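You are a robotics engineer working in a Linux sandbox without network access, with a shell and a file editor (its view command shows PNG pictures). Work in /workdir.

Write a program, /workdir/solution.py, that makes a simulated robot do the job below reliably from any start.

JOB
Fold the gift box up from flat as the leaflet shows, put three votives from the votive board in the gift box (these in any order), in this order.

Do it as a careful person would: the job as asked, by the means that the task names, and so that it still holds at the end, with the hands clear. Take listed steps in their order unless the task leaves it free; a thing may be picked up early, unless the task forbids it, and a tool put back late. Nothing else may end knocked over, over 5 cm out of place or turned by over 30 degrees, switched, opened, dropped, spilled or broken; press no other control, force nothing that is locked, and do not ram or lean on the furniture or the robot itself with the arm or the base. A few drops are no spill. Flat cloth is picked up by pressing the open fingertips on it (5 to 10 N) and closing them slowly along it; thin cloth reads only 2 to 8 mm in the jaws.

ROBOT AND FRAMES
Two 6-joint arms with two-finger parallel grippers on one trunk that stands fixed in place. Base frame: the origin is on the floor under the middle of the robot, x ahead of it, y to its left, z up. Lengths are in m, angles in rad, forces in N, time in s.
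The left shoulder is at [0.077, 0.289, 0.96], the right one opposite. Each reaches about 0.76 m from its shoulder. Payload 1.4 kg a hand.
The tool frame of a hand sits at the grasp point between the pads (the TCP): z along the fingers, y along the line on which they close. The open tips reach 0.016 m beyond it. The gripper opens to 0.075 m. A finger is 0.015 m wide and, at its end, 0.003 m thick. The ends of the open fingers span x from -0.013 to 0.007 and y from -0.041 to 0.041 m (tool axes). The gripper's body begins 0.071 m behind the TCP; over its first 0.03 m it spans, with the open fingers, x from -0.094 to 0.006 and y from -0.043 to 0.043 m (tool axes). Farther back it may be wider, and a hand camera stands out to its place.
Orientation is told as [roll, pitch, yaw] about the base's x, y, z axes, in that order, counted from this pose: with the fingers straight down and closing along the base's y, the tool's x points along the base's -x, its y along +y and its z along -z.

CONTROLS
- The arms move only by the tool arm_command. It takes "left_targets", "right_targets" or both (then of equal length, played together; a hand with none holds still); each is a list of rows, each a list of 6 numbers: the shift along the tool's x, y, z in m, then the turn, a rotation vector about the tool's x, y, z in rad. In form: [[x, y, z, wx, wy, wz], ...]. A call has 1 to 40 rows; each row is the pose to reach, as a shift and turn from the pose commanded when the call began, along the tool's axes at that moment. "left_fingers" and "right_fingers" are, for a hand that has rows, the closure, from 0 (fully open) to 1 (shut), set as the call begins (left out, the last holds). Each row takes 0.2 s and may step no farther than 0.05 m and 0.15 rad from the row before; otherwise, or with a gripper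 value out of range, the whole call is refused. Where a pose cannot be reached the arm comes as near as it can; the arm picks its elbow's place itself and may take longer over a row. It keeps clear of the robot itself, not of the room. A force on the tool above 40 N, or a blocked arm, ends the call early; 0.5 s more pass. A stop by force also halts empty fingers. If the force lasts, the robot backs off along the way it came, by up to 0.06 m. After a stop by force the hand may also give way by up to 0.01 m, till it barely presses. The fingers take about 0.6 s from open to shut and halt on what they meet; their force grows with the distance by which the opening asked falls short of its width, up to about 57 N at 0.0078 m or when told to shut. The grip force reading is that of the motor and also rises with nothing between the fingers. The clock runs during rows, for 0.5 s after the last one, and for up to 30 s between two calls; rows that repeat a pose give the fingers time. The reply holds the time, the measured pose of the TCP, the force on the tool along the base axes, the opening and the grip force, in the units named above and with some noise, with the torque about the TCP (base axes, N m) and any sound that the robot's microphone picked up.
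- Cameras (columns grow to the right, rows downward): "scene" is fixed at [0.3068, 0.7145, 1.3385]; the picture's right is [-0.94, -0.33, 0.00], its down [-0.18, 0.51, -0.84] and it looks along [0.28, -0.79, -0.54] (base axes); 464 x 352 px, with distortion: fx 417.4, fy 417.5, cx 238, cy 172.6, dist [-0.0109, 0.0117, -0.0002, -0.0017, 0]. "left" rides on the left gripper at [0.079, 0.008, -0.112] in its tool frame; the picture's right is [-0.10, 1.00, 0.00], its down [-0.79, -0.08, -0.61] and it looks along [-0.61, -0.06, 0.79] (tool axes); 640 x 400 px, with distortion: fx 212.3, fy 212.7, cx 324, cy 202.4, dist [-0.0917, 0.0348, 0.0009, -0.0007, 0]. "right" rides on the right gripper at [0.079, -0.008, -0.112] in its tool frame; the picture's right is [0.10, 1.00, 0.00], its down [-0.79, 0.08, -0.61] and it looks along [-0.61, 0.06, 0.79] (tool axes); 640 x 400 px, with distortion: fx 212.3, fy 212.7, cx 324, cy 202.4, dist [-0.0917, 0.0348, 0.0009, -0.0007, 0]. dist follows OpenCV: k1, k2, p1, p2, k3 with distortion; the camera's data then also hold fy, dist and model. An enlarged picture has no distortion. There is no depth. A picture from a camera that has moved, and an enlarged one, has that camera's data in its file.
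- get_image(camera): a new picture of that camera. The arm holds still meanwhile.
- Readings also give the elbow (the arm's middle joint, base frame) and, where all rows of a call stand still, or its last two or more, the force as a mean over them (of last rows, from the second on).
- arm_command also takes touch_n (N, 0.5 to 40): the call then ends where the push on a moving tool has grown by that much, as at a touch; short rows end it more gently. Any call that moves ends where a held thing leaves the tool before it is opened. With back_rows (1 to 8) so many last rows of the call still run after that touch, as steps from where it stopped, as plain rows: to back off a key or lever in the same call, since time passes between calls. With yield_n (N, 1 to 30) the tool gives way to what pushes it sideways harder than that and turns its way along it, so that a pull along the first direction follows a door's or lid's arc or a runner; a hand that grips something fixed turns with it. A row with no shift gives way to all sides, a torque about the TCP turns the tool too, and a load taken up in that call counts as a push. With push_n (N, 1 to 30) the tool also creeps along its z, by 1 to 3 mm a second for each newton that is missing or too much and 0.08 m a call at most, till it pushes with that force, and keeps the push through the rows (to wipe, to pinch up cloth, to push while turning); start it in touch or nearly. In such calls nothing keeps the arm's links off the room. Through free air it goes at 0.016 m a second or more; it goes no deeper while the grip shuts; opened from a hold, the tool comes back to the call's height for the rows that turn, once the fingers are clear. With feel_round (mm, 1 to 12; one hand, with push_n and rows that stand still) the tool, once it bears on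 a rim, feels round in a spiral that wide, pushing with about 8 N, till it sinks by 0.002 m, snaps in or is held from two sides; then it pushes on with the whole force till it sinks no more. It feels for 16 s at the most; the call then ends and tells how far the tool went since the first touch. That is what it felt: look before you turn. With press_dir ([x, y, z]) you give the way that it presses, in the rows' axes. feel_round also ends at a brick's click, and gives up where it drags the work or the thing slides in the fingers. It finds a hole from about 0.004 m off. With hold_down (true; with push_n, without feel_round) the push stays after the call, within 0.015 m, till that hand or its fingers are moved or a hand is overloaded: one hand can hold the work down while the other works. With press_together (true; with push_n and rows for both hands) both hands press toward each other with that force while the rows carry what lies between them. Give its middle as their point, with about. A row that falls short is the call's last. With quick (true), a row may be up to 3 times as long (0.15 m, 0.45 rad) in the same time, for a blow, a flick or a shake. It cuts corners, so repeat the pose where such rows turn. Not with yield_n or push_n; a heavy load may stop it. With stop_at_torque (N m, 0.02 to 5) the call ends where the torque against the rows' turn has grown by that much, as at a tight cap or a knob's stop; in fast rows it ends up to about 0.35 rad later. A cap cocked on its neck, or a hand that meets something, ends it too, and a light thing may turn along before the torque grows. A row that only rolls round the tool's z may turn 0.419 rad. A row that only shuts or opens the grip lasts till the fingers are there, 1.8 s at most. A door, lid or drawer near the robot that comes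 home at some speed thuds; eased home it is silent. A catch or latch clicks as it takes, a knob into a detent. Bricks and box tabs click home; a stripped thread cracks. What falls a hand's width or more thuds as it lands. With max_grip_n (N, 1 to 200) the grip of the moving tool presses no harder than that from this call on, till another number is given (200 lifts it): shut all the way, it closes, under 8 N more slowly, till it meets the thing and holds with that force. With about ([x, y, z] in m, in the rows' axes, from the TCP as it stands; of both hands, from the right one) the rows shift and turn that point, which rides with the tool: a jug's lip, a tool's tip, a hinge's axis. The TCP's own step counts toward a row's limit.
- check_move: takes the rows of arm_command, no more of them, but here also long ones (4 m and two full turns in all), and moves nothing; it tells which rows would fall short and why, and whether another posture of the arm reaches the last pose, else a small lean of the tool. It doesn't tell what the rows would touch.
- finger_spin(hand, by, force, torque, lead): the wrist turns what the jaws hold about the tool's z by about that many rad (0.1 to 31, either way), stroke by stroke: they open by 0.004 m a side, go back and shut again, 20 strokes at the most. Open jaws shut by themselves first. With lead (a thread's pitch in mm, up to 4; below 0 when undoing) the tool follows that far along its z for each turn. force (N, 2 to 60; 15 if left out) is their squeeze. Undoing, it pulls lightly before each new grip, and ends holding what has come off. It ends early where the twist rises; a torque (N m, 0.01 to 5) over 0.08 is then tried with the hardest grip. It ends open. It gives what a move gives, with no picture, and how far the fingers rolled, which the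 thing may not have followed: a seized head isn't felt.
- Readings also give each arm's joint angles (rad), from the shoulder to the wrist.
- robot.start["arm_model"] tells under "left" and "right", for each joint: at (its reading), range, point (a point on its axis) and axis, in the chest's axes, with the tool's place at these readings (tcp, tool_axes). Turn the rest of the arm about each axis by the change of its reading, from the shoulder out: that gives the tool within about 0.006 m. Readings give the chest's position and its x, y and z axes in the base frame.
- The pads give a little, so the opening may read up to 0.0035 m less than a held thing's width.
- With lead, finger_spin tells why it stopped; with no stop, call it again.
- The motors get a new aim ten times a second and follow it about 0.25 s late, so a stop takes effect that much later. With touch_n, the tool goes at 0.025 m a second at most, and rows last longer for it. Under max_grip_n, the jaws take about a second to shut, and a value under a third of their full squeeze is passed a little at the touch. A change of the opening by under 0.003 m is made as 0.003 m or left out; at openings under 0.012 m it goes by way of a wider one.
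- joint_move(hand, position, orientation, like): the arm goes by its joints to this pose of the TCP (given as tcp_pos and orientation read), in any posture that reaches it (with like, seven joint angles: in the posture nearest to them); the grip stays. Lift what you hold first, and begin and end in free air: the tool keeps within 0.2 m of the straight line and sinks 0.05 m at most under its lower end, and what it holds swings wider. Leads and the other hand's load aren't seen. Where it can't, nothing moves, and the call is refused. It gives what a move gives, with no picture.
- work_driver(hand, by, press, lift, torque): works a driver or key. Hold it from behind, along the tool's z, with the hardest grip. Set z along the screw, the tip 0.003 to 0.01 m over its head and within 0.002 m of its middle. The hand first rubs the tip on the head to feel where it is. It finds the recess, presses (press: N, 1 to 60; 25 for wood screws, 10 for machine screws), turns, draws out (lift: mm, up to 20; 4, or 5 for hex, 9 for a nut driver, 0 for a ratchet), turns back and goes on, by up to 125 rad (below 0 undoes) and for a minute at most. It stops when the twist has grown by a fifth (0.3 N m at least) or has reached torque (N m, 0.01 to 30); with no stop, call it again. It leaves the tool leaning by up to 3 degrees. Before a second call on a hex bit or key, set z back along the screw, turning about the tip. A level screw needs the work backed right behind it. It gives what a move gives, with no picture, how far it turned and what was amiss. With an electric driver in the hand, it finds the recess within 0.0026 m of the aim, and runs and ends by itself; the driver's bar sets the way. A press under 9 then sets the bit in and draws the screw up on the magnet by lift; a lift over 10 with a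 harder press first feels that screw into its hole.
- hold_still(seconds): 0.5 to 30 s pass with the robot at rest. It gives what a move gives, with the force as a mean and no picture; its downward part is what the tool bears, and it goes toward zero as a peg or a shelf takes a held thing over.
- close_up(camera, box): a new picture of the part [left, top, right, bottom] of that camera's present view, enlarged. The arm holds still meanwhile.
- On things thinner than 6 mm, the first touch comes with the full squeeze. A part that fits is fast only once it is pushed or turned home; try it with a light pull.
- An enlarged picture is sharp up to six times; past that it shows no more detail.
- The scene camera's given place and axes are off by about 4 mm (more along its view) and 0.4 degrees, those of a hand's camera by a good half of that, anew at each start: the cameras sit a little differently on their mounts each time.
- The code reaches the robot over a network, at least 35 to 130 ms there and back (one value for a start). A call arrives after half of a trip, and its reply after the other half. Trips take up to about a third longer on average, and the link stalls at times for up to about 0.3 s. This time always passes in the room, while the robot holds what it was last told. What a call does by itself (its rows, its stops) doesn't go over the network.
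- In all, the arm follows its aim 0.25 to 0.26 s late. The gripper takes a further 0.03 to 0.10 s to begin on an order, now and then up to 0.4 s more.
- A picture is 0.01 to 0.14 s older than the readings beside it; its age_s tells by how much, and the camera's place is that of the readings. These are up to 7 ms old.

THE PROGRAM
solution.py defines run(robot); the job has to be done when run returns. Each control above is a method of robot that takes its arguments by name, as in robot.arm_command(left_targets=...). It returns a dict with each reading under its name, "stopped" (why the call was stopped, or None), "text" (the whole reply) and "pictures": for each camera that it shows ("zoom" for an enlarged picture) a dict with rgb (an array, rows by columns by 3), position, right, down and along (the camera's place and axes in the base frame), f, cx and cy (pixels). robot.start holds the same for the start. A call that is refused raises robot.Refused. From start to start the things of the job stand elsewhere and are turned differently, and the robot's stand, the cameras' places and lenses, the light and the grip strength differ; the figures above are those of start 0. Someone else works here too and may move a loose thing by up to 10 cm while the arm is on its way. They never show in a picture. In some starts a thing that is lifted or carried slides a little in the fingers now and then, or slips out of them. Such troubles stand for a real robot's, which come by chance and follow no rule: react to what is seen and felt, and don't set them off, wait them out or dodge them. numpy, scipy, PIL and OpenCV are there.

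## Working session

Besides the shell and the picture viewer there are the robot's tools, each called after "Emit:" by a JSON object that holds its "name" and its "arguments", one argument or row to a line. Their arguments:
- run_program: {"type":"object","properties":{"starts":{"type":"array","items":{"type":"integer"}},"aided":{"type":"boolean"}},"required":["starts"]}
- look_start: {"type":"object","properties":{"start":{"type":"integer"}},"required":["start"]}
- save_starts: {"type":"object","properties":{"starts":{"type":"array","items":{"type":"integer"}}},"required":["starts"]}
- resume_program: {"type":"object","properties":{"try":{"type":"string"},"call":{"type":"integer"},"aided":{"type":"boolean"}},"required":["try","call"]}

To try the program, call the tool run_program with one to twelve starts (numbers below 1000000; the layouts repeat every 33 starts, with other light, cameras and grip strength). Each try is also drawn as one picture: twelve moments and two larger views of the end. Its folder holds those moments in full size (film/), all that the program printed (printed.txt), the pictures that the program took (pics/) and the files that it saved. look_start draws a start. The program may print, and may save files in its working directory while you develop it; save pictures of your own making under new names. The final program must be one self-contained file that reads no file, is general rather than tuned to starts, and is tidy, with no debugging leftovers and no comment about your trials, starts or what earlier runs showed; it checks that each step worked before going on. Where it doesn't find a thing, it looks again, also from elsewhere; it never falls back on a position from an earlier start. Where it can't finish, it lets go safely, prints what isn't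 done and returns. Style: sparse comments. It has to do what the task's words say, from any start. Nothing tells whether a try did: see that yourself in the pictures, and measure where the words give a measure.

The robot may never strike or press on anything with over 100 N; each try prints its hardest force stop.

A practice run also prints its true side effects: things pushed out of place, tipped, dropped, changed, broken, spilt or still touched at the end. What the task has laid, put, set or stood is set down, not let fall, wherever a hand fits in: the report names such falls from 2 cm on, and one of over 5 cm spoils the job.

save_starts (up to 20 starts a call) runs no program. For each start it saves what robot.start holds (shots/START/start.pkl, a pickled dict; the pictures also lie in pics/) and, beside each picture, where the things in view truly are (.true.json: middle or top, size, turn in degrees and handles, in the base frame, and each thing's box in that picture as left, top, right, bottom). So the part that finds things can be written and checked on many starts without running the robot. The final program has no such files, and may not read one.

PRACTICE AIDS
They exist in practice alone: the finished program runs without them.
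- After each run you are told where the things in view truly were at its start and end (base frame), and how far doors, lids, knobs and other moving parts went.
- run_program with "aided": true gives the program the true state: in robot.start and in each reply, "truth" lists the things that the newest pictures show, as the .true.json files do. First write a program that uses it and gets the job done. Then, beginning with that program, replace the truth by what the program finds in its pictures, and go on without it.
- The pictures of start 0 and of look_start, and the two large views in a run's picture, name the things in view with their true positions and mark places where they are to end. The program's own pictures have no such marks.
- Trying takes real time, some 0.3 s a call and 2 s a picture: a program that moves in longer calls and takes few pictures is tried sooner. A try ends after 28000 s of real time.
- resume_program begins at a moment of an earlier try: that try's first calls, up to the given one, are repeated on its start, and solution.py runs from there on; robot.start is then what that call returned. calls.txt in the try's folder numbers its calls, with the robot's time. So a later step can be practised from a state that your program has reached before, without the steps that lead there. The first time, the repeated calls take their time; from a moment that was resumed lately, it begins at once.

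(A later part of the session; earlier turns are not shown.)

```bash
cd /workdir; cat src/arm.py; cat src/job1.py
```

```text
class Trouble(Exception):
    pass


FRICTION = np.radians([0.27, 0.9, 0.68, 0.7, 0.8, 0.65])
STIFFNESS = np.array([80.0, 80.0, 80.0, 10.0, 10.0, 10.0])
MOST_SHIFT, MOST_TURN = 0.132, 0.45
TIP = np.array([0.0, 0.0, 0.016])
WIDE = 75.0
# With its elbow straighter than this, an arm sways.
BEND = 0.85
UP = np.array([0.0, 0.0, 1.0])


class Arm:
    """One arm. Poses are those of the fingertips' middle, corrected for the joints' offsets."""

    def __init__(self, side, start):
        self.side = side
        self.chain = Chain(start["arm_model"][side], np.array(start["chest position"]))
        self.offset = np.zeros(6)
        self.note(start)
        self.rest()
        self.way = np.zeros(6)
        self.camera = inv(self.read) @ Cam(start["pictures"][side]).T

    def note(self, r):
        s = self.side
        self.read = pose(rpy(*r[s + "_orientation"]), r[s + "_tcp_pos"])
        self.q = self.chain.solve(self.read, np.array(r[s + "_joint angles"])[self.chain.keep], (-0.1, -0.1))[0]
        self.force = np.array(r[s + "_wrist_force"])
        self.opening = r[s + "_opening"] * 1000

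    def rest(self):
        self.sent, self.aim, self.goal = self.read.copy(), self.q.copy(), self.q.copy()
        self.seated = False

    def tip_at(self, q):
        return self.chain.forward(q + self.offset)[0] @ pose(p=TIP)

    @property
    def tip(self):
        return self.tip_at(self.q)

    def joints_for(self, T, q=None):
        """Joints for a fingertip pose, sought from q or from an easy posture; None where it is out of reach."""
        if q is None:
            d = T[:3, 3] - self.chain.point[0]
            q = np.array([-np.arctan2(d[1], d[0]), 0.6, 1.6, 1.0, np.pi / 2, 0])
        q, miss = self.chain.solve(T @ pose(p=-TIP), q + self.offset, np.maximum([self.offset, -self.offset], 0) + 0.05)
        return q - self.offset if miss < 0.001 else None

    def ease(self, *poses):
        """The least bend of the elbow over the poses; 0 if one is out of reach."""
        q, least = None, np.pi
        for T in poses:
            q = self.joints_for(T, q)
            if q is None:
                return 0.0
            least = min(least, q[2])
        return least

    def eased(self, T, bend=BEND):
        """T, leaned away from the shoulder just enough to be reached with a bent elbow."""
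        axis = np.cross(unit((T[:3, 3] - self.chain.point[0]) * (1, 1, 0)), UP)
        leaned = [pose(rot(axis * a) @ T[:3, :3], T[:3, 3]) for a in np.radians(np.arange(0, 45, 3))]
        return next((T for T in leaned if self.ease(T) > bend), leaned[-1])

    def give(self, q, force):
        """How far the joints yield to the force, and which share of that the arm takes without stopping."""
        T, axes, points = self.chain.forward(q + self.offset)
        at = TIP + (force[3:] if len(force) > 3 else 0)
        give = np.cross(axes, apply(T, at) - points) @ force[:3] / STIFFNESS
        lead = give + FRICTION * self.way
        shift, turn = np.linalg.norm(lead @ np.cross(axes, T[:3, 3] - points)), np.linalg.norm(lead @ axes)
        return give, min(MOST_SHIFT / (shift + 1e-6), MOST_TURN / (turn + 1e-6))

    def strength(self, T, force):
        q = self.joints_for(T)
        return 0.0 if q is None or q[2] < 0.5 else self.give(q, force)[1]

    def lead(self, q, force):
        """How far the aim has to lie beyond q to overcome friction and exert the force."""
        give, share = self.give(q, force)
        return give * min(share, 1) + FRICTION * self.way

    def follow(self, track, force):
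        aims, mark = [], self.goal
        for q in track:
            moved = np.abs(q - mark) > 0.002
            self.way, mark = np.where(moved, np.sign(q - mark), self.way), np.where(moved, q, mark)
            aims.append(np.clip(q + self.lead(q, force), *(self.chain.range + (0.01, -0.01)).T))
        self.goal = track[-1]
        return aims

    def plan(self, path, force, step, turn):
        """Joint aims for rows through the poses of path; force is what the tip is to exert."""
        A, track = self.tip_at(self.goal), [self.goal]
        for B in path:
            n = int(np.ceil(max(np.linalg.norm(B[:3, 3] - A[:3, 3]) / step,
                                np.linalg.norm(rotvec(A[:3, :3].T @ B[:3, :3])) / turn, 1e-6)))
            for i in range(n):
                T = between(A, B, (i + 1) / n)
                q = self.joints_for(T, track[-1])
                track.append(self.joints_for(self.eased(T, 0.2), track[-1]) if q is None else q)
                if track[-1] is None:
                    raise Trouble(f"a place is out of the {self.side} arm's reach")
            A = B
        return self.follow(track[1:], force)

    def flight(self, T):
        """Joint aims for a low arc through free air."""
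        T = T if self.ease(T) > 0.3 else self.eased(T, 0.45)
        end = self.joints_for(T)
        if end is None:
            raise Trouble(f"a place is out of the {self.side} arm's reach")
        start, track = self.tip_at(self.goal)[:3, 3], []
        way = T[:3, 3] - start
        rise = min(0.2 * np.linalg.norm(way[:2]), 0.04)
        for s in np.linspace(0, 1, int(np.abs((end - self.goal) * (3, 3, 3, 1, 1, 1)).max() / 0.14) + 2)[1:]:
            q = self.goal + s * (end - self.goal)
            straight = self.joints_for(pose(self.tip_at(q)[:3, :3], start + s * way + UP * rise * np.sin(np.pi * s)), q)
            track.append(q if straight is None else straight)
        return self.follow(track, np.zeros(3))


class Rig:
    def __init__(self, robot):
        self.robot = robot
        self.arms = {s: Arm(s, robot.start) for s in SIDES}
        self.box = Belief()
        self.clicks = 0
        self.note(robot.start)

    def note(self, r):
        if "left_tcp_pos" in r:
            self.last = r
            for a in self.arms.values():
                a.note(r)
        self.clicks += sum(line.count("click") for line in r.get("text", "").splitlines() if line.startswith("heard"))
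        if 'truth' in r: self.truth = r['truth']  #DEV
        return r

    def send(self, aims, hold=0, fingers={}, **options):
        n = max(len(a) for a in aims.values())
        rows = {}
        for s, a in aims.items():
            arm = self.arms[s]
            rows[s] = [arm.sent] + [arm.chain.forward(q)[0] for q in a + a[-1:] * (n - len(a))]
            arm.aim = a[-1]
            dev_bend(s, a, arm)  #DEV
        fine = {s: [] for s in aims}
        for i in range(n):
            d = [inv(rows[s][i]) @ rows[s][i + 1] for s in aims]
            k = int(max(max(np.linalg.norm(T[:3, 3]) / 0.048, np.linalg.norm(rotvec(T[:3, :3])) / 0.147) for T in d)) + 1
            for s in aims:
                fine[s] += [between(rows[s][i], rows[s][i + 1], (j + 1) / k) for j in range(k)]
        for s in aims:
            fine[s] += fine[s][-1:] * hold
        for k in range(0, len(fine[s]), 40):
            args = dict(options, **{s + "_fingers": float(np.clip(1 - v / WIDE, 0, 1)) for s, v in fingers.items()})
            for s in aims:
                rel = [inv(self.arms[s].sent) @ T for T in fine[s][k:k + 40]]
                args[s + "_targets"] = [np.r_[T[:3, 3], rotvec(T[:3, :3])].tolist() for T in rel]
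            r = self.note(self.robot.arm_command(**args))
            for s in aims:
                self.arms[s].sent = fine[s][k:k + 40][-1]
            for line in r['text'].split('\n'):  #DEV
                if not line.startswith(('left_','right_','time','chest','stops so')) and 'joints allow' not in line: print('  TEXT',line[:300])  #DEV
            for metres, radians in re.findall(r"short by ([\d.]+) m and ([\d.]+) rad", r["text"]):
                for s in aims:
                    self.arms[s].seated = False
                if float(metres) > 0.015 or float(radians) > 0.12:
                    raise Trouble("an arm fell short of its aim")
            if r["stopped"]:
                for arm in self.arms.values():
                    arm.rest()
                break
        return r

    def go(self, paths, force={}, step=0.04, turn=0.12, hold=0, **kw):
        aims = {s: self.arms[s].plan(p if isinstance(p, list) else [p], np.array(force.get(s, (0, 0, 0)), float), step, turn)
                for s, p in paths.items()}
        return self.send(aims, hold, **kw)

    def seat(self, side):
        """In free air: tells the robot the pose that the rows count from, which a stop leaves uncertain."""
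        arm, r = self.arms[side], self.last
        arm.rest()
        self.note(self.robot.joint_move(hand=side, position=r[side + "_tcp_pos"], orientation=r[side + "_orientation"],
                                        like=r[side + "_joint angles"]))
        arm.seated = True

    def fly(self, side, T, **options):
        if not self.arms[side].seated:
            self.seat(side)
        return self.send({side: self.arms[side].flight(T)}, 1, **options)

    def settle(self, side, tol=0.0015, tries=4):
        a = self.arms[side]
        want = a.tip_at(a.goal)
        for _ in range(tries):
            if np.linalg.norm(a.tip[:3, 3] - want[:3, 3]) < tol:
                return True
            e = a.goal - a.q
            move = np.abs(e) > np.radians([0.1, 0.12, 0.12, 0.25, 0.25, 0.5])
            same = np.sign(e) == a.way
            aim = np.where(move, np.where(same, a.aim + 0.8 * e, a.q + 0.8 * e + 0.9 * FRICTION * np.sign(e)), a.aim)
            a.way = np.where(move, np.sign(e), a.way)
            self.send({side: [aim]}, 1)
        return False

    def grip(self, side, newtons, below):
        """Shuts the jaws where they are and waits until they stop."""
        arm = self.arms[side]
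        for _ in range(4):
            before = arm.opening
            self.send({side: [arm.aim]}, 4, {side: 0}, max_grip_n=newtons)
            if arm.opening < below or arm.opening > before - 0.5:
                break
        return arm.opening

    def release(self, side, opening, rise):
        """Eases off, opens the jaws and lifts the hand."""
        arm = self.arms[side]
        self.go({side: arm.tip})
        self.send({side: [arm.aim]}, 2, {side: opening}, max_grip_n=200)
        self.go({side: arm.eased(pose(p=UP * rise) @ arm.tip_at(arm.goal), 0.4)}, step=0.02)

    def view(self, side):
        """A picture taken once the arm has come to rest."""
        arm = self.arms[side]
        self.send({side: [arm.aim]}, 5)
        return View(Cam(self.note(self.robot.get_image(camera=side))["pictures"][side]), arm)

    def look(self, side, view=None):
        """Updates the belief from a picture; tells whether the box was recognised in it."""
        view, box = view or self.view(side), self.box
        box.x[PLAY] = 0
        box.forget(PLAY, 0.003)
        before = box.cov.copy()
        for most_stray in (0.07, 0.11):
            x, cov, count = box.fit(view); dev_look(self, view, x, count)  #DEV
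            if count >= 30 and view.stray(x) < (most_stray if count >= 100 else 0.07):
                break
            box.forget(PLACE, (0.06, 0.06, 0.3))
        else:
            box.cov = before
            return False
        box.x, box.cov = x, cov
        for s, arm in self.arms.items():
            arm.offset = x[OFFSET[s]] + x[PLAY] * (s == side)
        return True


L, R = SIDES
WORLD = np.eye(4)
PARK = {L: (300, 420, 980), R: (300, -340, 980)}
STAND_X = 0.175
SHIFTS = np.dstack(np.mgrid[-0.08:0.16:0.005, -0.056:0.3:0.008])


def hand(frame, p, head, lean=0, tilt=0):
    """Fingertip pose at p (mm). The fingers' bulge faces head; they point that way by lean, to its left by tilt."""
    a = np.radians([head, tilt, lean])
    return frame @ pose(rot((0, 0, a[0])) @ rot((a[1], 0, 0)) @ rot((0, -a[2], 0)) @ DOWN, np.array(p) / 1000)


def by_finger(T, finger, opening):
    """The hand's pose that puts one finger's tip (1 or -1 along the tool's y) at T."""
    return T @ pose(p=(0, -finger * opening / 2000, 0))


def crease(frame, name, along=0):
    """Frame on the table under a crease: x along it, y toward the box's middle."""
    _, at, axis, _ = PANELS[name]
    return frame @ pose(np.c_[-axis, np.cross(axis, UP), UP], at * (1, 1, 0) - axis * along / 1000)


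def bearing(v):
    return np.degrees(np.arctan2(v[1], v[0]))


class Bench(Rig):
    """Finds the things on the table and moves the box about between them."""
    board = None

    def park(self, side):
        self.fly(side, hand(WORLD, PARK[side], 0))

    def framed(self, place):
        return box_frame((place[0], place[1], self.box.x[2], place[2]))

    def outline(self, place):
        x = self.box.x.copy()
        x[PLACE] = place
        frames, points = panel_frames(x)[RIM[0][::3]], RIM[1][::3]
        return (np.einsum("nij,nj->ni", frames[:, :3, :3], points) + frames[:, :3, 3])[:, :2]

    def stand(self, side, p, head, lean=0):
        """A pose in the box's frame to look from, turned and leaned as far as the arm needs."""
        arm = self.arms[side]
        for turn in (0, -15, 15, -30, 30, -50, 50):
            T = arm.eased(hand(self.box.frame, p, head + turn, lean))
            if arm.ease(T) > 0.3:
                break
        return T

    def sight(self, side, *stands):
        """Looks at the box from the first of the stands that shows it, else from above."""
        for stand in stands + (((-20, -30, 190), 90 if side == L else 150, 10), ((20, -60, 240), 120, 15)):
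            T = self.stand(side, *stand)
            if self.arms[side].ease(T):
                self.fly(side, T)
                if self.look(side):
                    return
        raise Trouble("the box is not where it was")

    def calibrate(self, side, stands):
        views = []
        for stand in stands:
            self.fly(side, self.stand(side, *stand), fingers={side: WIDE}, max_grip_n=200)
            views.append(self.view(side))
            if not self.look(side, views[-1]):
                self.sight(side)
        self.box.sight_fingers(views)

    def find_blank(self):
        box = self.box
        for stand in (None, ((330, 150, 1030), 0, 5), ((330, 0, 1030), 10, 10), ((330, 300, 1030), -10, 10)):
            if stand:
                self.fly(L, hand(WORLD, *stand))
            view, found = self.view(L), []
            for y in (0.0, 0.15, 0.3):
                for yaw in np.radians((-120, -90, -60)):
                    x = np.r_[0.46, y, 0.74, yaw, box.x[4:]]
                    found.append(box.climb(view, x, PLACE, (0.04, 0.04, 0.2), 2))
            box.x = max(found, key=lambda f: f[1])[0]
            box.x[3] = box.x[3] % np.pi - np.pi
            box.forget(PLACE, (0.03, 0.03, 0.11))
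            if self.look(L, view):
                return
        raise Trouble("no flat box in sight")

    def votive_tops(self, view):
        found = view.votives(self.box.x, self.box.x[2] + 0.004 + VOTIVE_HEIGHT)
        dev_votives(self, found)  #DEV
        return found

    def spot_votives(self, view):
        return [p[:2] for p in self.votive_tops(view)]

    def find_board(self):
        arm, shoulder = self.arms[L], self.arms[L].chain.point[0]
        aim = self.box.x[:2] - (0, 0.33) if self.board is None else self.board.mean(0)
        for swing, short in ((0, 0.17), (12, 0.12), (-12, 0.12), (0, 0.06)):
            head = bearing(aim - shoulder[:2]) + swing
            reach = min(np.linalg.norm(aim - shoulder[:2]) - short, 0.52)
            p = shoulder[:2] + reach * np.array([np.cos(np.radians(head)), np.sin(np.radians(head))])
            self.fly(L, arm.eased(hand(WORLD, np.r_[p * 1000, 1000], head, 30)))
            found = self.spot_votives(self.view(L))
            if len(found) >= 3:
                self.board = np.array(found)
                return
            aim = np.mean(found, 0) if found else aim
        if self.board is None:
            raise Trouble("three votives are not in sight")

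    def survey(self):
        self.park(R)
        self.find_blank()
        self.calibrate(L, (((-40, -40, 170), 80, 15), ((-50, -50, 110), 20, 15), ((-20, -50, 90), 130, 15), ((-50, -40, 60), 40, 0)))
        # The table is known to be there, and free, only about as far as the blank lay.
        outline = self.outline(self.box.x[PLACE])
        self.near_x, self.left_y = outline[:, 0].min(), outline[:, 1].max() + 0.012
        self.far_x = max(outline[:, 0].max() + 0.01, self.box.x[0] + 0.165)
        self.find_board()

    def find_again(self):
        self.box.forget(PLACE, (0.03, 0.03, 0.2))
        for name in CREASE:
            if name[0] in ("wall", "ear") and abs(self.box.angle("wall", name[1])) > 3:
                self.box.expect(name, self.box.angle(*name), 20 if name[0] == "ear" else 10)
        self.sight(L)
        self.park(L)

    def crowding(self, points):
        """By how much an outline comes too near the board."""
        along = np.linalg.svd(self.board - self.board.mean(0))[2]
        return np.maximum(0.074 - np.min([np.abs((points - p) @ along.T).max(-1).min(-1) for p in self.board], 0), 0)

    def cramp(self, place, support, pull):
        """A cost for each of the SHIFTS of a place: the box is to lie well on the table and clear of the board."""
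        points = self.outline(place) + SHIFTS[:, :, None]
        x, y, crowding = points[..., 0], points[..., 1], self.crowding(points)
        cramps = (self.near_x + support - place[0] - SHIFTS[..., 0], STAND_X - x.min(2), x.max(2) - self.far_x,
                  0.6 * (y.max(2) - self.left_y), crowding - 0.018, 0.5 * crowding)
        return 12 * np.maximum(cramps, 0).sum(0) + pull * np.linalg.norm(SHIFTS * (1.5, 1), axis=2)

    def near_place(self, y, yaw, support=0.075):
        place = np.array([max(self.near_x + support, 0.37), y, np.radians(yaw)])
        return place + np.r_[SHIFTS.reshape(-1, 2)[self.cramp(place, support, 1).argmin()], 0]

    def route(self, place, support):
        """The least cramped way to a place, in short steps."""
        start = self.box.x[PLACE]
        count = int(max(np.linalg.norm((place - start)[:2]) / 0.03, abs(place[2] - start[2]) / 0.11)) + 1
        line = list(np.linspace(start, place, count + 1)[1:]) + [place] * min(count - 1, 7)
        totals = [100 * np.linalg.norm(SHIFTS, axis=2)]
        for p in line[:-1]:
            totals.append(cv2.erode(totals[-1], np.ones((7, 5))) + self.cramp(p, support, 0.15))
        shift, route = np.zeros(2), [place]
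        for p, total in zip(line[-2::-1], totals[:0:-1]):
            near = (np.abs(SHIFTS - shift) < (0.016, 0.017)).all(2)
            shift = SHIFTS[near][total[near].argmin()]
            if np.abs(p + np.r_[shift, 0] - route[0]).max() > 1e-6:
                route.insert(0, p + np.r_[shift, 0])
        return route

    def room(self, T, opening, votives, frame=None):
        """How clear a hand stays of the table, of the votives and, if its frame is given, of the box."""
        points = [(x, finger * (opening / 2 + y), -h) for h, thick in ((0, 2), (15, 5), (30, 7), (45, 13), (60, 20), (85, 31))
                  for x in (5, -0.45 * h, -5 - 0.9 * h) for y in (0, thick) for finger in (-1, 1)]
        points = apply(T, np.array(points + [(81, 0, -136)]) / 1000)
        height = points[:, 2] - self.box.x[2]
        gaps = [height] + [np.maximum(np.linalg.norm(points[:, :2] - p, axis=1) - VOTIVE_RADIUS, height - VOTIVE_HEIGHT - BOARD_HEIGHT)
                           for p in votives]
        if frame is not None:
            beyond = (np.abs(apply(inv(frame), points)[:, :2]) - (0.099, 0.0565)).max(1)
            gaps.append(np.maximum(np.abs(beyond) - 0.004, height - 0.057))
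        gaps = np.min(gaps, 0)
        return min(gaps[:-1].min(), gaps[-1] - 0.024)

    def is_at(self, place, slack=1.0):
        miss = self.box.x[PLACE] - place
        return np.linalg.norm(miss[:2]) < 0.014 * slack and abs(miss[2]) < 0.09 * slack

    def drag(self, place):
        """Slides the flat blank by the fingertips."""
        arm, box = self.arms[L], self.box
        for _ in range(4):
            shift = np.r_[place[:2] - box.x[:2], 0]
            if np.linalg.norm(shift) < 0.014:
                return
            T = arm.eased(hand(box.frame, (0, 0, 2), 90))
            self.fly(L, pose(p=UP * 0.04) @ T, fingers={L: 0}, max_grip_n=10)
            self.go({L: T}, step=0.01)
            self.go({L: T}, {L: -7 * UP})
            self.go({L: pose(p=shift) @ T}, {L: 3 * unit(shift) - 7 * UP}, step=0.008); rep(self,'dragged')  #DEV
            box.x[:2] += 0.85 * (arm.tip - T)[:2, 3]
            box.forget(PLACE, (0.02, 0.02, 0.12))
            self.release(L, WIDE, 0.05)
            self.sight(L, ((-40, -40, 110), 60, 10))

    def carry(self, side, place, support=0.075):
        """Slides the box to place by a long wall, with a new hold wherever the arm's reach ends."""
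        arm, box = self.arms[side], self.box
        for _ in range(7):
            if self.is_at(place):
                return
            route = self.route(place, support)
            frames = [box.frame] + [self.framed(p) for p in route]

            def steps(hold):
                q = arm.joints_for(pose(p=UP * 0.05) @ frames[0] @ hold)
                for i, frame in enumerate(frames):
                    q = None if q is None else arm.joints_for(frame @ hold, q)
                    if q is None or q[2] < 0.62:
                        return i - 1
                return len(route)

            holds = [(s, hand(WORLD, (u, s * 57.5, 36), head, lean)) for lean in (3, 18, -15, 32) for u in (0, -55, 55)
                     for s in (-1, 1) if box.angle("wall", s) > 60 for head in (0, 180)]
            reaches = [steps(hold) for _, hold in holds]
            (s, hold), count = holds[np.argmax(reaches)], max(reaches)
            print('carry',s,hold[:3,3].round(3),hold[:3,2].round(2),count,len(route),np.round(route[count-1],3))  #DEV
            if count < 1:
                raise Trouble("the box is out of reach")
            T = box.frame @ pose(p=(0, s * 0.04 * np.cos(np.radians(box.angle("wall", s))), 0)) @ hold
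            self.fly(side, pose(p=UP * 0.05) @ T, fingers={side: 34}, max_grip_n=200)
            self.go({side: T}, step=0.015)
            self.settle(side, 0.003, 2)
            if 0.8 < self.grip(side, 20, 4) < 6:
                self.go({side: [frame @ hold for frame in frames[1:count + 1]]}, step=0.015, turn=0.08)
                self.settle(side, 0.004, 2)
                self.place_by(side, hold, route[count - 1][2])
            rep(self,'carried',side)  #DEV
            self.release(side, 34, 0.06)
            if not self.look(side):
                self.sight(side)
        if not self.is_at(place, 2):
            raise Trouble("the box does not follow the hand")

    def place_by(self, side, hold, yaw):
        """Takes the box's place from the hand that holds it."""
        T = self.arms[side].tip @ inv(hold)
        turn = (np.arctan2(T[1, 0], T[0, 0]) - yaw + np.pi) % (2 * np.pi) - np.pi
        self.box.x[PLACE] = T[0, 3], T[1, 3], yaw + turn
        self.box.forget(PLACE, (0.01, 0.01, 0.07))
```

```bash
cd /workdir; cat src/base.py src/box.py
```

```text
import re

import numpy as np
import cv2
from scipy.spatial.transform import Rotation as Rot

DOWN = np.diag([-1.0, 1.0, -1.0])
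SIDES = ("left", "right")


def unit(v):
    v = np.asarray(v, float)
    return v / np.linalg.norm(v)


def pose(R=np.eye(3), p=(0, 0, 0)):
    T = np.eye(4)
    T[:3, :3] = R
    T[:3, 3] = p
    return T


def inv(T):
    return pose(T[:3, :3].T, -T[:3, :3].T @ T[:3, 3])


def rot(v):
    return cv2.Rodrigues(np.asarray(v, float).reshape(3, 1))[0]


def rotvec(R):
    return Rot.from_matrix(R).as_rotvec()


def apply(T, pts):
    return np.asarray(pts, float) @ T[:3, :3].T + T[:3, 3]


def rpy(r, p, y):
    return Rot.from_euler("xyz", [r, p, y]).as_matrix() @ DOWN


def between(A, B, s):
    R = A[:3, :3] @ rot(s * rotvec(A[:3, :3].T @ B[:3, :3]))
    return pose(R, A[:3, 3] + s * (B[:3, 3] - A[:3, 3]))


class Cam:
    def __init__(self, pic):
        self.rgb = np.ascontiguousarray(pic["rgb"])
        R = np.array([pic["right"], pic["down"], pic["along"]], float).T
        u, _, vt = np.linalg.svd(R)
        self.T = pose(u @ vt, pic["position"])
        self.f = np.array([pic["f"], pic.get("fy", pic["f"])])
        self.c = np.array([pic["cx"], pic["cy"]])
        self.dist = np.array(pic.get("dist", np.zeros(5)), float)
        self.h, self.w = self.rgb.shape[:2]

    def pixels(self, q):
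        z = np.maximum(q[..., 2], 1e-4)
        x, y = q[..., 0] / z, q[..., 1] / z
        k1, k2, p1, p2, k3 = self.dist
        r2 = np.minimum(x * x + y * y, 6.0)
        g = 1 + r2 * (k1 + r2 * (k2 + r2 * k3))
        xd = x * g + 2 * p1 * x * y + p2 * (r2 + 2 * x * x)
        yd = y * g + p1 * (r2 + 2 * y * y) + 2 * p2 * x * y
        return np.stack([xd, yd], -1) * self.f + self.c

    def project(self, pts, T=None):
        return self.pixels(apply(inv(self.T if T is None else T), pts))

    def rays(self, px):
        K = np.array([[self.f[0], 0, self.c[0]], [0, self.f[1], self.c[1]], [0, 0, 1]])
        px = np.asarray(px, float).reshape(-1, 1, 2)
        stop = (cv2.TERM_CRITERIA_COUNT, 30, 0)
        n = cv2.undistortPointsIter(px, K, self.dist, None, None, stop).reshape(-1, 2)
        return np.c_[n, np.ones(len(n))]

    def on_level(self, px, z, T=None):
        T = self.T if T is None else T
        d = self.rays(px) @ T[:3, :3].T
        return T[:3, 3] + d * ((z - T[2, 3]) / d[:, 2])[:, None]


class Chain:
    """Forward and inverse kinematics of one arm from the given joint model."""

    def __init__(self, model, chest):
        keep = [i for i, a in enumerate(model["axis"]) if np.linalg.norm(a) > 0.5]
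        self.keep = keep
        self.at = np.array(model["at"])[keep]
        self.range = np.array(model["range"])[keep]
        self.axis = np.array([unit(model["axis"][i]) for i in keep])
        self.point = np.array(model["point"])[keep] + chest
        u, _, vt = np.linalg.svd(np.array(model["tool_axes"]).T)
        self.tool = pose(u @ vt, np.array(model["tcp"]) + chest)

    def forward(self, q):
        T = np.eye(4)
        axes, points = [], []
        for a, p, d in zip(self.axis, self.point, q - self.at):
            axes.append(T[:3, :3] @ a)
            points.append(apply(T, p))
            R = rot(a * d)
            T = T @ pose(R, p - R @ p)
        return T @ self.tool, np.array(axes), np.array(points)

    def solve(self, goal, q, margins, weight=0.05):
        """Nearest joints to q for the pose, and the miss; at a limit the turn gives way first."""
        low, high = self.range[:, 0] + margins[0], self.range[:, 1] - margins[1]
        q = np.clip(q, low, high)
        for _ in range(40):
            T, axes, points = self.forward(q)
            e = np.r_[goal[:3, 3] - T[:3, 3], weight * rotvec(goal[:3, :3] @ T[:3, :3].T)]
            J = np.c_[np.cross(axes, T[:3, 3] - points), weight * axes].T
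            for _ in range(2):
                dq = np.linalg.solve(J.T @ J + (1e-6 + 0.02 * e @ e + 0.002 * np.linalg.norm(e)) * np.eye(6), J.T @ e)
                J = J * ~((q <= low) & (dq < 0) | (q >= high) & (dq > 0))
            if np.linalg.norm(e) < 2e-5 or np.abs(dq).max() < 1e-4:
                break
            q = np.clip(q + dq / max(1, np.abs(dq).max() / 0.4), low, high)
        return q, np.linalg.norm(e)


HALF = 0.0014
VOTIVE_RADIUS, VOTIVE_HEIGHT, BOARD_HEIGHT = 0.023, 0.046, 0.006


def blank():
    """The panels as {name: (parent, hinge point, hinge axis, outline)}, drawn flat in the box frame."""
    def strip(u0, v0, u1, v1):
        return [(u0, -v0), (u1, -v1), (u1, v1), (u0, v0)]

    parts = {"base": (None, (0, 0), (1, 0), strip(-103.1, 56.5, 103.1, 56.5))}
    ear = np.array([(99.8, 59.5), (151.7, 59.5), (151.7, 92), (128, 106.2), (99.8, 107.4)])
    for s in (-1, 1):
        parts["wall", s] = ("base", (0, s * 56.5), (s, 0), np.add(strip(-99.8, 26.45, 99.8, 26.45), (0, s * 82.95)))
        for e in (-1, 1):
            parts["ear", s, e] = (("wall", s), (e * 99.8, 0), (0, -e), ear * (e, s))
    for e in (-1, 1):
        parts["outer", e] = ("base", (e * 103.1, 0), (0, -e), strip(e * 103.1, 57.9, e * 156.2, 57.9))
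        parts["top", e] = (("outer", e), (e * 156.2, 0), (0, -e), strip(e * 156.2, 54.2, e * 163.1, 54.2))
        parts["inner", e] = (("top", e), (e * 163.1, 0), (0, -e), strip(e * 163.1, 54.2, e * 212.8, 51))
    return {k: (parent, np.r_[np.divide(at, 1000), HALF], np.r_[axis, 0.0],
                np.c_[np.divide(outline, 1000), np.full(len(outline), HALF)])
            for k, (parent, at, axis, outline) in parts.items()}


PANELS = blank()
NAMES = list(PANELS)
CREASE = {k: 3 + i for i, k in enumerate(NAMES) if i}
PLACE = [0, 1, 3]
OFFSET = {"left": slice(16, 22), "right": slice(28, 34)}
MOUNT = {"left": slice(22, 28), "right": slice(34, 40)}
PLAY = slice(40, 46)
APEXES = np.array([(0.005, -0.0395, 0.016), (0.005, 0.0395, 0.016)])


def rim_points(step=0.005):
    """Points along all panel edges: panel index, place, direction, outward normal."""
    rows = []
    for i, (name, (_, _, _, outline)) in enumerate(PANELS.items()):
        for a, b in zip(outline, np.roll(outline, -1, 0)):
            length, d = np.linalg.norm(b - a), unit(b - a)
            n = np.cross(d, (0, 0, 1))
            n *= np.sign(n @ (a - outline.mean(0)))
            for s in np.linspace(0.004, length - 0.004, int(length / step) - 1) if length > 0.012 else []:
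                p = a + d * s
                if abs(p[0]) < 0.21 or not 0.017 < abs(p[1]) < 0.043:
                    rows.append(np.r_[i, p, d, n])
    rows = np.array(rows)
    return rows[:, 0].astype(int), rows[:, 1:4], rows[:, 4:7], rows[:, 7:]


RIM = rim_points()
PRISMS = [np.vstack([o + (0, 0, HALF), o - (0, 0, HALF)]) for _, _, _, o in PANELS.values()]
CARRIES = np.eye(len(NAMES), dtype=bool)
for _i, _name in enumerate(NAMES[1:], 1):
    CARRIES[:, _i] |= CARRIES[:, NAMES.index(PANELS[_name][0])]


def box_frame(x):
    return pose(rot((0, 0, x[3])), x[:3])


def panel_frames(x):
    frames = {"base": box_frame(x)}
    for name in NAMES[1:]:
        parent, at, axis, _ = PANELS[name]
        R = rot(axis * x[CREASE[name]])
        frames[name] = frames[parent] @ pose(R, at - R @ at)
    return np.array(list(frames.values()))


def sample(img, px):
    px = px.astype(np.float32)
    return cv2.remap(img, px[..., 0], px[..., 1], cv2.INTER_LINEAR, borderMode=cv2.BORDER_REPLICATE)


class View:
    """A hand camera's picture, with the joints at which it was taken."""
    SIZE, FOCAL, MIDDLE = (500, 760), 210.0, np.array([380.0, 250.0])

    def __init__(self, cam, arm):
        self.cam, self.arm, self.q = cam, arm, arm.q.copy()
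        a = cv2.GaussianBlur(cam.rgb.astype(np.float32), (0, 0), 0.7)
        self.light = a.mean(2)
        self.tint = 0.6 * a[..., 1] + 0.4 * a[..., 2] - a[..., 0]
        self.teal = (self.tint > 0.3 * a[..., 1] + 4) & (a[..., 1] > 0.75 * a[..., 2])
        self.violet = (a[..., 0] + a[..., 2]) / 2 - a[..., 1]
        self.purple = (np.minimum(a[..., 0], a[..., 2]) - a[..., 1]) / (a[..., 1] + 15)
        # The votives' labels would pass for the table.
        wax = cv2.dilate((self.purple > 0.12).astype(np.uint8), np.ones((7, 7)))
        for contour in cv2.findContours(wax, cv2.RETR_EXTERNAL, cv2.CHAIN_APPROX_SIMPLE)[0]:
            cv2.fillConvexPoly(self.light, cv2.convexHull(contour), 0)
        bright = self.light > 0.42 * np.percentile(self.light, 85)
        vote = np.where(self.teal, 1.0, -1.0 * bright).astype(np.float32)
        grid = (np.dstack(np.mgrid[:self.SIZE[0], :self.SIZE[1]][::-1]) - self.MIDDLE) / self.FOCAL
        px = cam.pixels(np.dstack([grid, np.ones(self.SIZE)])).astype(np.float32)
        self.vote = cv2.remap(vote, px[..., 0], px[..., 1], cv2.INTER_LINEAR)

    def place(self, x):
        side = self.arm.side
        T, axes, points = self.arm.chain.forward(self.q + x[OFFSET[side]] + x[PLAY])
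        m = x[MOUNT[side]]
        return T @ self.arm.camera @ pose(rot(m[3:]), m[:3]), axes, points

    def fingertips(self):
        """Pixels of the open fingers' tips."""
        green, found = self.cam.rgb[..., 1].astype(np.float32), []
        grid = np.dstack(np.mgrid[-10:16:0.25, -12:12:0.25][::-1])
        for px in self.cam.pixels(apply(inv(self.arm.camera), APEXES)):
            patch = sample(green, px + grid)
            dark = patch < (np.percentile(patch[-12:], 15) + np.percentile(patch[:12], 30)) / 2
            labels = cv2.connectedComponents(dark.astype(np.uint8))[1]
            finger = labels == np.bincount(labels[-1], dark[-1]).argmax()
            top = finger.any(1).argmax()
            found.append(px + (grid[top:top + 4][finger[top:top + 4]][:, 0].mean(), grid[top, 0, 1]))
        return np.array(found)

    def plain(self, q):
        return np.clip(q[..., :2] / np.maximum(q[..., 2:], 0.005) * self.FOCAL + self.MIDDLE, -2e4, 2e4)

    def draw(self, frames):
        mask = np.zeros(self.SIZE, np.uint8)
        for T, prism in zip(frames, PRISMS):
            hull = cv2.convexHull(np.round(self.plain(apply(T, prism)) * 8).astype(np.int32))
            cv2.fillConvexPoly(mask, hull, 1, shift=3)
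        return mask

    def overlap(self, x, to_camera):
        mask = self.draw(to_camera @ panel_frames(x))
        return cv2.mean(self.vote, mask)[0] * cv2.countNonZero(mask)

    def stray(self, x):
        """The share of the model's silhouette that shows something bright other than card."""
        votes = self.vote[self.draw(inv(self.place(x)[0]) @ panel_frames(x)) > 0]
        return (votes < -0.5).sum() / max((np.abs(votes) > 0.5).sum(), 1)

    def votives(self, x, level):
        """Middles of the purple discs near that level; their size tells their true height."""
        C, cam = self.place(x)[0], self.cam

        def seen(image, xy):
            q = apply(inv(C), np.dstack([xy, np.full(xy.shape[:2], level)]))
            px = cam.pixels(q)
            inside = (np.abs(q[..., :2]) < 1.9 * q[..., 2:]).all(2) & (px > 0).all(2) & (px < (cam.w - 1, cam.h - 1)).all(2)
            return sample(image, px) * inside

        grid = np.dstack(np.mgrid[0.15:0.9:0.002, -0.55:0.6:0.002])
        disc = cv2.getStructuringElement(cv2.MORPH_ELLIPSE, (21, 21)).astype(np.float32)
        left = grid[cv2.filter2D((seen(self.purple, grid) > 0.12).astype(np.float32), -1, disc / disc.sum()) > 0.9]
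        found = []
        while len(left):
            p, radius = left[np.linalg.norm(left - C[:2, 3], axis=1).argmax()], VOTIVE_RADIUS
            away = unit(p - C[:2, 3])
            angles = np.arctan2(away[1], away[0]) + np.linspace(-1.6, 1.6, 41)
            rays, across = np.c_[np.cos(angles), np.sin(angles)], np.arange(-0.006, 0.006, 0.0002)
            guesses = p + np.mgrid[-0.026:0.008:0.0015, -0.012:0.013:0.0015].reshape(2, -1).T @ rays[[20, 0]]
            inner, outer = (seen(self.violet, guesses[:, None] + rays * (radius + d)) for d in (-0.002, 0.002))
            p = guesses[np.clip(inner - outer, 0, 0.4 * inner.clip(0)).sum(1).argmax()]
            doubt = 0.3 * (np.linalg.norm(np.r_[p, level] - C[:3, 3]) / 0.16) ** 4
            for scale, prior in ((0.003, 9), (0.002, doubt), (0.001, doubt), (0.001, doubt)):
                profile = seen(self.violet, p + rays[:, None] * (radius + across)[:, None])
                inner, outer = profile[:, 5:15].mean(1), profile[:, -10:].mean(1)
                miss = across[(profile < (inner + outer.clip(-25))[:, None] / 2).argmax(1)] - 0.0003
                weight = np.clip(1 - outer / inner.clip(1), 0, 1) / (1 + (miss / scale) ** 2)
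                A = np.vstack([np.c_[rays, np.ones(len(rays))] * weight[:, None], (0, 0, prior)])
                step = np.linalg.lstsq(A, np.r_[miss * weight, prior * (VOTIVE_RADIUS - radius)], rcond=None)[0]
                p, radius = p + step[:2], radius + step[2]
            flank = np.linalg.norm(p - C[:2, 3]) * VOTIVE_HEIGHT / (C[2, 3] - level + VOTIVE_HEIGHT)
            behind = np.clip((p - left) @ away, 0, max(flank - 0.025, 0))
            near = np.linalg.norm(left - p + behind[:, None] * away, axis=1)
            left = left[near > max(0.036, near.min())]
            if weight.mean() > 0.28:
                found.append(C[:3, 3] + (np.r_[p, level] - C[:3, 3]) * np.clip(VOTIVE_RADIUS / radius, 0.88, 1.12))
        return found

    def edges(self, x, reach):
        """Where the box's outline shows within reach pixels of the model's: panel, flat point, normal, pixel."""
        frames = inv(self.place(x)[0]) @ panel_frames(x)
        panel, p, d, n = RIM
        R, cam = frames[panel, :3, :3], self.cam
        q = np.einsum("nij,nj->ni", R, p) + frames[panel, :3, 3]
        across = np.cross(q, np.einsum("nij,nj->ni", R, d))
        across *= np.sign(np.einsum("ni,nij,nj->n", across, R, n))[:, None] / np.linalg.norm(across, axis=1)[:, None]
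        face = np.sign((across * R[:, :, 2]).sum(1))[:, None] * HALF
        p, q = p + face * (0, 0, 1), q + face * R[:, :, 2]
        beyond = np.round(self.plain(q + across * q[:, 2:] * 2.5 / self.FOCAL)).astype(int)
        beyond = np.clip(beyond, 0, np.array(self.SIZE[::-1]) - 1)
        px = cam.pixels(q)
        keep = (self.draw(frames)[beyond[:, 1], beyond[:, 0]] == 0) & (q[:, 2] > 0.04)
        keep &= (np.abs(q[:, :2]) < 1.9 * q[:, 2:]).all(1) & (px > 4).all(1) & (px < (cam.w - 5, cam.h - 5)).all(1)
        if not keep.any():
            return panel[keep], p[keep], px[keep], px[keep]
        along = cam.pixels(q + np.einsum("nij,nj->ni", R, d) * 5e-4) - px
        normal = along[:, ::-1] * (1, -1) / (np.linalg.norm(along, axis=1)[:, None] + 1e-9)
        normal *= np.sign((normal * (cam.pixels(q + across * 5e-4) - px)).sum(1))[:, None]
        panel, p, px, normal = panel[keep], p[keep], px[keep], normal[keep]
        s = np.arange(-reach - 4, reach + 4.01, 0.5)
        line = px[:, None] + s[None, :, None] * normal[:, None]
        tint, light = sample(self.tint, line), sample(self.light, line)
        drop = tint[:, :-4] - tint[:, 4:]
        i, k = np.arange(len(px)), drop[:, 6:-6].argmax(1) + 6
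        a, b, c = drop[i, k - 1], drop[i, k], drop[i, k + 1]
        hit = px + normal * (s[k + 2] + 0.5 * np.clip(0.5 * (a - c) / np.minimum(a - 2 * b + c, -1e-6), -1, 1))[:, None]
        inside, outside = tint[i, k - 6], tint[i, k + 10]
        ok = (b > 8) & (inside > 12) & (outside < 0.15 * inside) & (light[i, k + 10] > 1.1 * light[i, k - 6] + 8)
        ok &= (hit > 4).all(1) & (hit < (cam.w - 5, cam.h - 5)).all(1)
        return panel[ok], p[ok], normal[ok], hit[ok]

    def misfit(self, x, panel, p, normal, hit):
        """Pixel distances of the matched edge points and their derivatives by the state."""
        C, axes, points = self.place(x)
        frames = panel_frames(x)
        w = np.einsum("nij,nj->ni", frames[panel, :3, :3], p) + frames[panel, :3, 3]
        q = apply(inv(C), w)
        px = self.cam.pixels(q)
        slope = np.stack([((self.cam.pixels(q + e) - px) * normal).sum(1) for e in np.eye(3) * 1e-5], 1) / 1e-5
        g = slope @ C[:3, :3].T
        turn = lambda axis, at: (np.cross(axis, w - at) * g).sum(1)
        J = np.zeros((len(w), len(x)))
        J[:, :3], J[:, 3] = g, turn((0, 0, 1), x[:3])
        for i, name in enumerate(NAMES[1:], 1):
            _, at, axis, _ = PANELS[name]
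            J[:, CREASE[name]] = turn(frames[i, :3, :3] @ axis, apply(frames[i], at)) * CARRIES[i, panel]
        side = self.arm.side
        J[:, OFFSET[side]] = J[:, PLAY] = -np.stack([turn(a, at) for a, at in zip(axes, points)], 1)
        J[:, MOUNT[side]] = -np.c_[slope, np.cross(q, slope)]
        return ((px - hit) * normal).sum(1), J


class Belief:
    """Gaussian estimate of the box's place and creases and of both arms' joint offsets and camera mounts."""

    def __init__(self):
        arm = np.r_[np.full(6, 0.03), 0.002, 0.002, 0.003, np.full(3, 0.005)]
        self.x = np.zeros(46)
        self.cov = np.diag(np.r_[0.1, 0.1, 0.01, 1.0, np.full(12, 0.003), arm, arm, np.full(6, 0.003)] ** 2)

    @property
    def frame(self):
        return box_frame(self.x)

    def angle(self, *name):
        return np.degrees(self.x[CREASE[name]])

    def forget(self, index, sigma):
        index = np.arange(len(self.x))[index]
        self.cov[index, :] = self.cov[:, index] = 0
        self.cov[index, index] = np.square(sigma)

    def expect(self, name, degrees, spread):
        self.x[CREASE[name]] = np.radians(degrees)
        self.forget([CREASE[name]], np.radians(spread))

    def swap_ends(self):
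        """Names the panels as they lie after half a turn."""
        order = np.arange(len(self.x))
        for name, i in CREASE.items():
            order[i] = CREASE[name[:1] + tuple(-k for k in name[1:])]
        self.x, self.cov = self.x[order], self.cov[np.ix_(order, order)]
        self.x[3] += np.pi

    def sight_fingers(self, views):
        """Ties a camera's mount to its hand by where the fingertips show."""
        view = views[0]
        seen, index = np.median([v.fingertips() for v in views], 0).ravel(), MOUNT[view.arm.side]

        def expected(m):
            return view.cam.pixels(apply(inv(view.arm.camera @ pose(rot(m[3:]), m[:3])), APEXES)).ravel()

        miss, J = seen - expected(self.x[index]), np.zeros((4, len(self.x)))
        J[:, index] = np.array([expected(self.x[index] + d) - expected(self.x[index]) for d in np.eye(6) * 1e-5]).T / 1e-5
        if np.abs(miss).max() < 11:
            gain = self.cov @ J.T @ np.linalg.inv(J @ self.cov @ J.T + 0.2 * np.eye(4))
            self.x, self.cov = self.x + gain @ miss, self.cov - gain @ J @ self.cov

    def climb(self, view, x, index, steps, rounds=4):
        """Pattern search for the state whose silhouette covers the most teal."""
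        to_camera = inv(view.place(x)[0])
        best, steps = view.overlap(x, to_camera), np.array(steps, float)
        for _ in range(rounds):
            for _ in range(12):
                before = best
                for i, step in zip(index, steps):
                    for sign in (1, -1):
                        y = x.copy()
                        y[i] += sign * step
                        score = view.overlap(y, to_camera)
                        if score > best + 2:
                            x, best = y, score
                            break
                if best == before:
                    break
            steps /= 2
        return x, best

    def refine(self, view, x, reaches):
        """Edge fit from x. Returns the state, its covariance and the number of edge points that agree."""
        info = np.linalg.inv(self.cov)
        H, r = info, np.zeros(0)
        for reach in reaches:
            match = view.edges(x, reach)
            if len(match[0]) < 12:
                return x, self.cov, 0
            scale = max(0.6, reach / 6)
            for _ in range(3):
                r, J = view.misfit(x, *match)
                weight = 1 / (1 + (r / scale) ** 2) / (2 * scale) ** 2
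                H = info + J.T @ (J * weight[:, None])
                x = x - np.linalg.solve(H, info @ (x - self.x) + J.T @ (weight * r))
        return x, np.linalg.inv(H), int((np.abs(r) < 1).sum())

    def fit(self, view):
        """The best edge fit from several guesses at what is in doubt."""
        sigma = np.sqrt(np.diag(self.cov))
        loose = [i for i in PLACE + list(CREASE.values()) if sigma[i] > (0.008 if i < 2 else 0.1)]
        doubts = [i for i in PLACE[:2] if sigma[i] > 0.04] + [i for i in [max(CREASE.values(), key=sigma.item)] if sigma[i] > 0.15]
        starts = [self.x] + [self.x + k * sigma[i] * np.eye(len(sigma))[i] for i in doubts for k in (-1.3, 1.3)]
        reaches = (24, 14, 8, 4, 3) if sigma[OFFSET[view.arm.side]].min() > 0.015 else (10, 6, 4, 3)
        starts = [self.climb(view, x, loose, sigma[loose].clip(0, 0.2))[0] for x in starts]
        return max((self.refine(view, x, reaches) for x in starts), key=lambda f: f[2])
```

```bash
cd /workdir; grep -n -i "blocked\|end stance\|held\b\|Trouble" runs/105_start236/log.txt | cut -c1-260 | head -50; echo; grep -n -i "blocked\|end stance\|held\b\|Trouble" runs/105_start237/log.txt | cut -c1-260 | head -40; cat src/dev.py
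```

```text
49:Trouble in raising the front wall: a long wall is out of reach
61:    raise Trouble("a long wall is out of reach")
62:<run_path>.Trouble: a long wall is out of reach
64:> trouble_1 #95 clicks 0 bw=33 box 0.503 0.304 82
177:end stance 0 75 20 42
179:  TEXT stopped in row 4 (right hand): the arm was blocked; the commanded pose is now the measured one
180:   held: +[74.8 -57.8 21.8] -[74.8 -55.5 21.8] al -0.5 w 2.3 N 33 F [1 0 2] bw=90 fw=84 lbe=-12 lfe=-18 rbe=-32 rfe=-18 box 0.439 0.264 103
183:  TEXT stopped in row 9 (right hand): the arm was blocked; the commanded pose is now the measured one
185:  TEXT stopped in row 8 (right hand): the arm was blocked; the commanded pose is now the measured one
187:  TEXT stopped in row 8 (right hand): the arm was blocked; the commanded pose is now the measured one
189:  TEXT stopped in row 7 (right hand): the arm was blocked; the commanded pose is now the measured one
196:  TEXT stopped in row 12 (right hand): the arm was blocked; the commanded pose is now the measured one
198:  TEXT stopped in row 8 (right hand): the arm was blocked; the commanded pose is now the measured one
200:  TEXT stopped in row 5 (right hand): the arm was blocked; the commanded pose is now the measured one
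202:  TEXT stopped in row 6 (right hand): the arm was blocked; the commanded pose is now the measured one
232:  TEXT stopped in row 2 (right hand): the arm was blocked; the commanded pose is now the measured one
237:  TEXT stopped in row 3 (right hand): the arm was blocked; the commanded pose is now the measured one
248:end stance 0 50 18 33
250:   held: +[51.5 -59.7 12.9] -[51.5 -57.4 12.9] al 0.6 w 2.3 N 32 F [ 1  0 20] bw=90 fw=90 lbe=-21 lfe=-18 rbe=90 rfe=90 riw=92 row=90 rwt=88 box 0.447 0.161 -78

133:end stance 0 75 20 42
135:   held: +[78.0 -58.6 15.3] -[78.0 -56.3 15.4] al -2.0 w 2.3 N 32 F [ 1  2 18] bw=83 fw=88 lbe=-16 lfe=-36 rbe=-17 rfe=-9 box 0.439 0.235 -78
138:  TEXT stopped in row 7 (right hand): the arm was blocked; the commanded pose is now the measured one
140:  TEXT stopped in row 8 (right hand): the arm was blocked; the commanded pose is now the measured one
151:  TEXT stopped in row 3 (right hand): the arm was blocked; the commanded pose is now the measured one
153:  TEXT stopped in row 6 (right hand): the arm was blocked; the commanded pose is now the measured one
197:end stance 0 50 18 33
199:   held: +[53.8 -61.3 13.7] -[53.8 -59.0 13.7] al 0.9 w 2.3 N 31 F [ 2 -3 21] bw=90 fw=88 lbe=90 lfe=90 liw=90 low=90 lwt=89 rbe=-17 rfe=-20 box 0.438 0.155 101

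np.set_printoptions(suppress=True,linewidth=200)
import builtins,os,pickle,glob
_log=open('log.txt','w')
def print(*a): builtins.print(*a,file=_log,flush=True)
def tbox(g):
    b=[t for t in g.truth if t['name']=='gift box'][0]
    y=b['yaw'] if b['yaw']<0 else b['yaw']-180
    return pose(rot([0,0,np.radians(y)]),[b['centre'][0],b['centre'][1],0.74])
HIDE=set();PREC=[0]
def angles(g):
    if not hasattr(g,'truth'): return ''
    d={''.join(w[0] for w in t['name'].split()[2:]):t['now'] for t in g.truth if 'now' in t}
    b=[t for t in g.truth if t['name']=='gift box']
    return ' '.join(f'{k}={v:.{PREC[0]}f}' for k,v in sorted(d.items()) if abs(v)>0.9 and k not in HIDE)+(f" box {b[0]['centre'][0]:.3f} {b[0]['centre'][1]:.3f} {b[0]['yaw']:.0f}"+(f" t{b[0]['tilt']}" if b[0]['tilt'] else '') if b else '')
def tang(g,name):
    t=[t['now'] for t in g.truth if t['name']=='gift box '+name]
    return t[0] if t else np.nan
def short(k): return k[0][0]+''.join('-+'[i>0] for i in k[1:])
def overlay(view,x,k=1):
    im=cv2.resize(view.cam.rgb[:,:,::-1],None,fx=k,fy=k,interpolation=cv2.INTER_CUBIC)
    fr=inv(view.place(x)[0])@panel_frames(x)
    for T,(_,_,_,o) in zip(fr,PANELS.values()):
        P=np.vstack([np.linspace(a,b,8) for a,b in zip(o,np.roll(o,-1,0))]);q=apply(T,P)
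        if q[:,2].min()>.02: cv2.polylines(im,[np.round(((view.cam.pixels(q)+.5)*k-.5)*8).astype(np.int32)],True,(0,255,255),1,cv2.LINE_AA,3)
    for h in view.edges(x,3)[3]: cv2.circle(im,tuple(int(v) for v in np.round((h+.5)*k-.5)),1,(0,0,255),-1)
    return im
QUIET=[False];MUTE=set()
def dev_look(g,view,x,count):
    n=g.robot.n;cv2.imwrite(f'fit_{n:04d}'+'x'*(count<0)+'.jpg',overlay(view,x))
    sg=np.sqrt(np.diag(g.box.cov))
    if not QUIET[0]: print(f'  look#{n}',view.arm.side[0],count,f's{view.stray(x):.2f} {x[0]:.3f} {x[1]:.3f} {x[2]:.3f} {np.degrees(x[3]):.1f}',' '.join(f'{short(k)}={np.degrees(x[i]):.0f}'+(f'~{np.degrees(sg[i]):.0f}' if sg[i]>.035 else '') for k,i in CREASE.items() if abs(x[i])>.02),'| T',angles(g))
def zoom(g,p,half=60):
    cam=g.scene
    x,y=cam.project(np.array(p))
    half=half*cam.f[0]/417/np.linalg.norm(cam.T[:3,3]-p)*0.9
    w,h=half,half*0.76
    x=np.clip(x,w,cam.w-w-1);y=np.clip(y,h,cam.h-h-1)
    g.note(g.robot.close_up(camera='scene',box=[int(x-w),int(y-h),int(x+w),int(y+h)]))
def tips(g,s,w=100):
    g.note(g.robot.close_up(camera=s,box=[320-w,int(185-w*.62),320+w,int(185+w*.62)]))
def rep(g,t,s='left'):
    a=g.arms[s];B=g.box.frame;T=inv(B)@a.tip;f=lambda k:' '.join(f'{v:.0f}' if i<1 and 0 else f'{v:.1f}' for i,v in enumerate(apply(T,(0,k*a.opening/2000,0))*1e3))
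    print(f'   {t}: +[{f(1)}] -[{f(-1)}] al {np.degrees(np.arcsin(T[2,1])):.1f} w {a.opening:.1f} N {g.last[s+"_grip_force"]:.0f} F',(B[:3,:3].T@a.force).round().astype(int),angles(g))
class Counted:
    def __init__(s,robot,n=0): s._r=robot;s.n=n;s.start=robot.start;s.Refused=robot.Refused
    def __getattr__(s,k):
        f=getattr(s._r,k)
        def call(*a,**kw):
            s.n+=1;return f(*a,**kw)
        return call
KEEP=('offset','aim','sent','goal','way','seated')
def save(g,name,quiet=False):
    extra={k:v for k,v in g.__dict__.items() if not callable(v) and k not in('robot','arms','box','last','scene','truth','left','right')}
    pickle.dump(dict(start=g.robot.start,n=g.robot.n,arms={s:{k:getattr(a,k) for k in KEEP} for s,a in g.arms.items()},extra=extra,box=g.box.__dict__),open(f'ck_{name}.pkl','wb'))
    if not quiet: print('CHECK',name,'call',g.robot.n)
def begin(robot,run=None,name=None,cls=None):
    robot=Counted(robot);cls=cls or globals().get('Job',Rig)
    if run is None:
        g=cls(robot);g.scene=Cam(robot.start['pictures']['scene']);return g
    d=pickle.load(open(glob.glob(f'/workdir/runs/{run}*/ck_{name}.pkl')[0],'rb'))
    now=robot.start;robot.start=d['start'];robot.n=d['n']
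    g=cls(robot);g.note(now);g.scene=Cam(robot.start['pictures']['scene']);g.box.__dict__.update(d['box']);g.__dict__.update(d['extra'])
    for s,a in g.arms.items(): a.__dict__.update(d['arms'][s])
    return g
def tname(k):
    lr=lambda e:'left' if e<0 else 'right';fb=lambda s:'front' if s<0 else 'back'
    if k[0]=='wall': return fb(k[1])+' wall'
    if k[0]=='ear': return f'{lr(k[2])} {fb(k[1])} ear'
    return lr(k[1])+{'outer':' outer wall','top':' wall top','inner':' inner wall'}[k[0]]
FLIP=[False]
def sync(g,spread=2):
    g.note(g.robot.get_image(camera='scene'))
    for k in CREASE:
        t=tang(g,tname((k[0],)+tuple(-i for i in k[1:]) if FLIP[0] else k))
        if t==t: g.box.expect(k,t,spread)

def dev_votives(g,found):
    T=np.array([t['centre'] for t in getattr(g,'truth',[]) if t['name']=='votive']).reshape(-1,3)+(0,0,.023)
    print('  votives',' '.join(str((p[:2]*1e3).round().astype(int))+(str(((p-T[np.linalg.norm(T-p,axis=1).argmin()])*1e3).round().astype(int)) if len(T) else '') for p in found))
COUNT={}
def state(g,name):
    COUNT[name]=COUNT.get(name,0)+1;name=f'{name}_{COUNT[name]}'
    save(g,name,True);print(f'> {name} #{g.robot.n} clicks {g.clicks}',angles(g))
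RETRIES=[1]
LASTB=['']
def dev_bend(s,a,arm):
    import inspect
    m=min(q[2] for q in a)
    if m<0.76:
        f=[f.function for f in inspect.stack(0)[2:7] if f.function not in('send','go','fly','settle','push','view','look','grip','release')][:1]
        if str(f)+s!=LASTB[0]: print(f'  BEND {s[0]} {f[0]} {np.degrees(m):.0f} z {arm.tip_at(a[-1])[2,3]:.2f}')
        LASTB[0]=str(f)+s
    else: LASTB[0]=''
```

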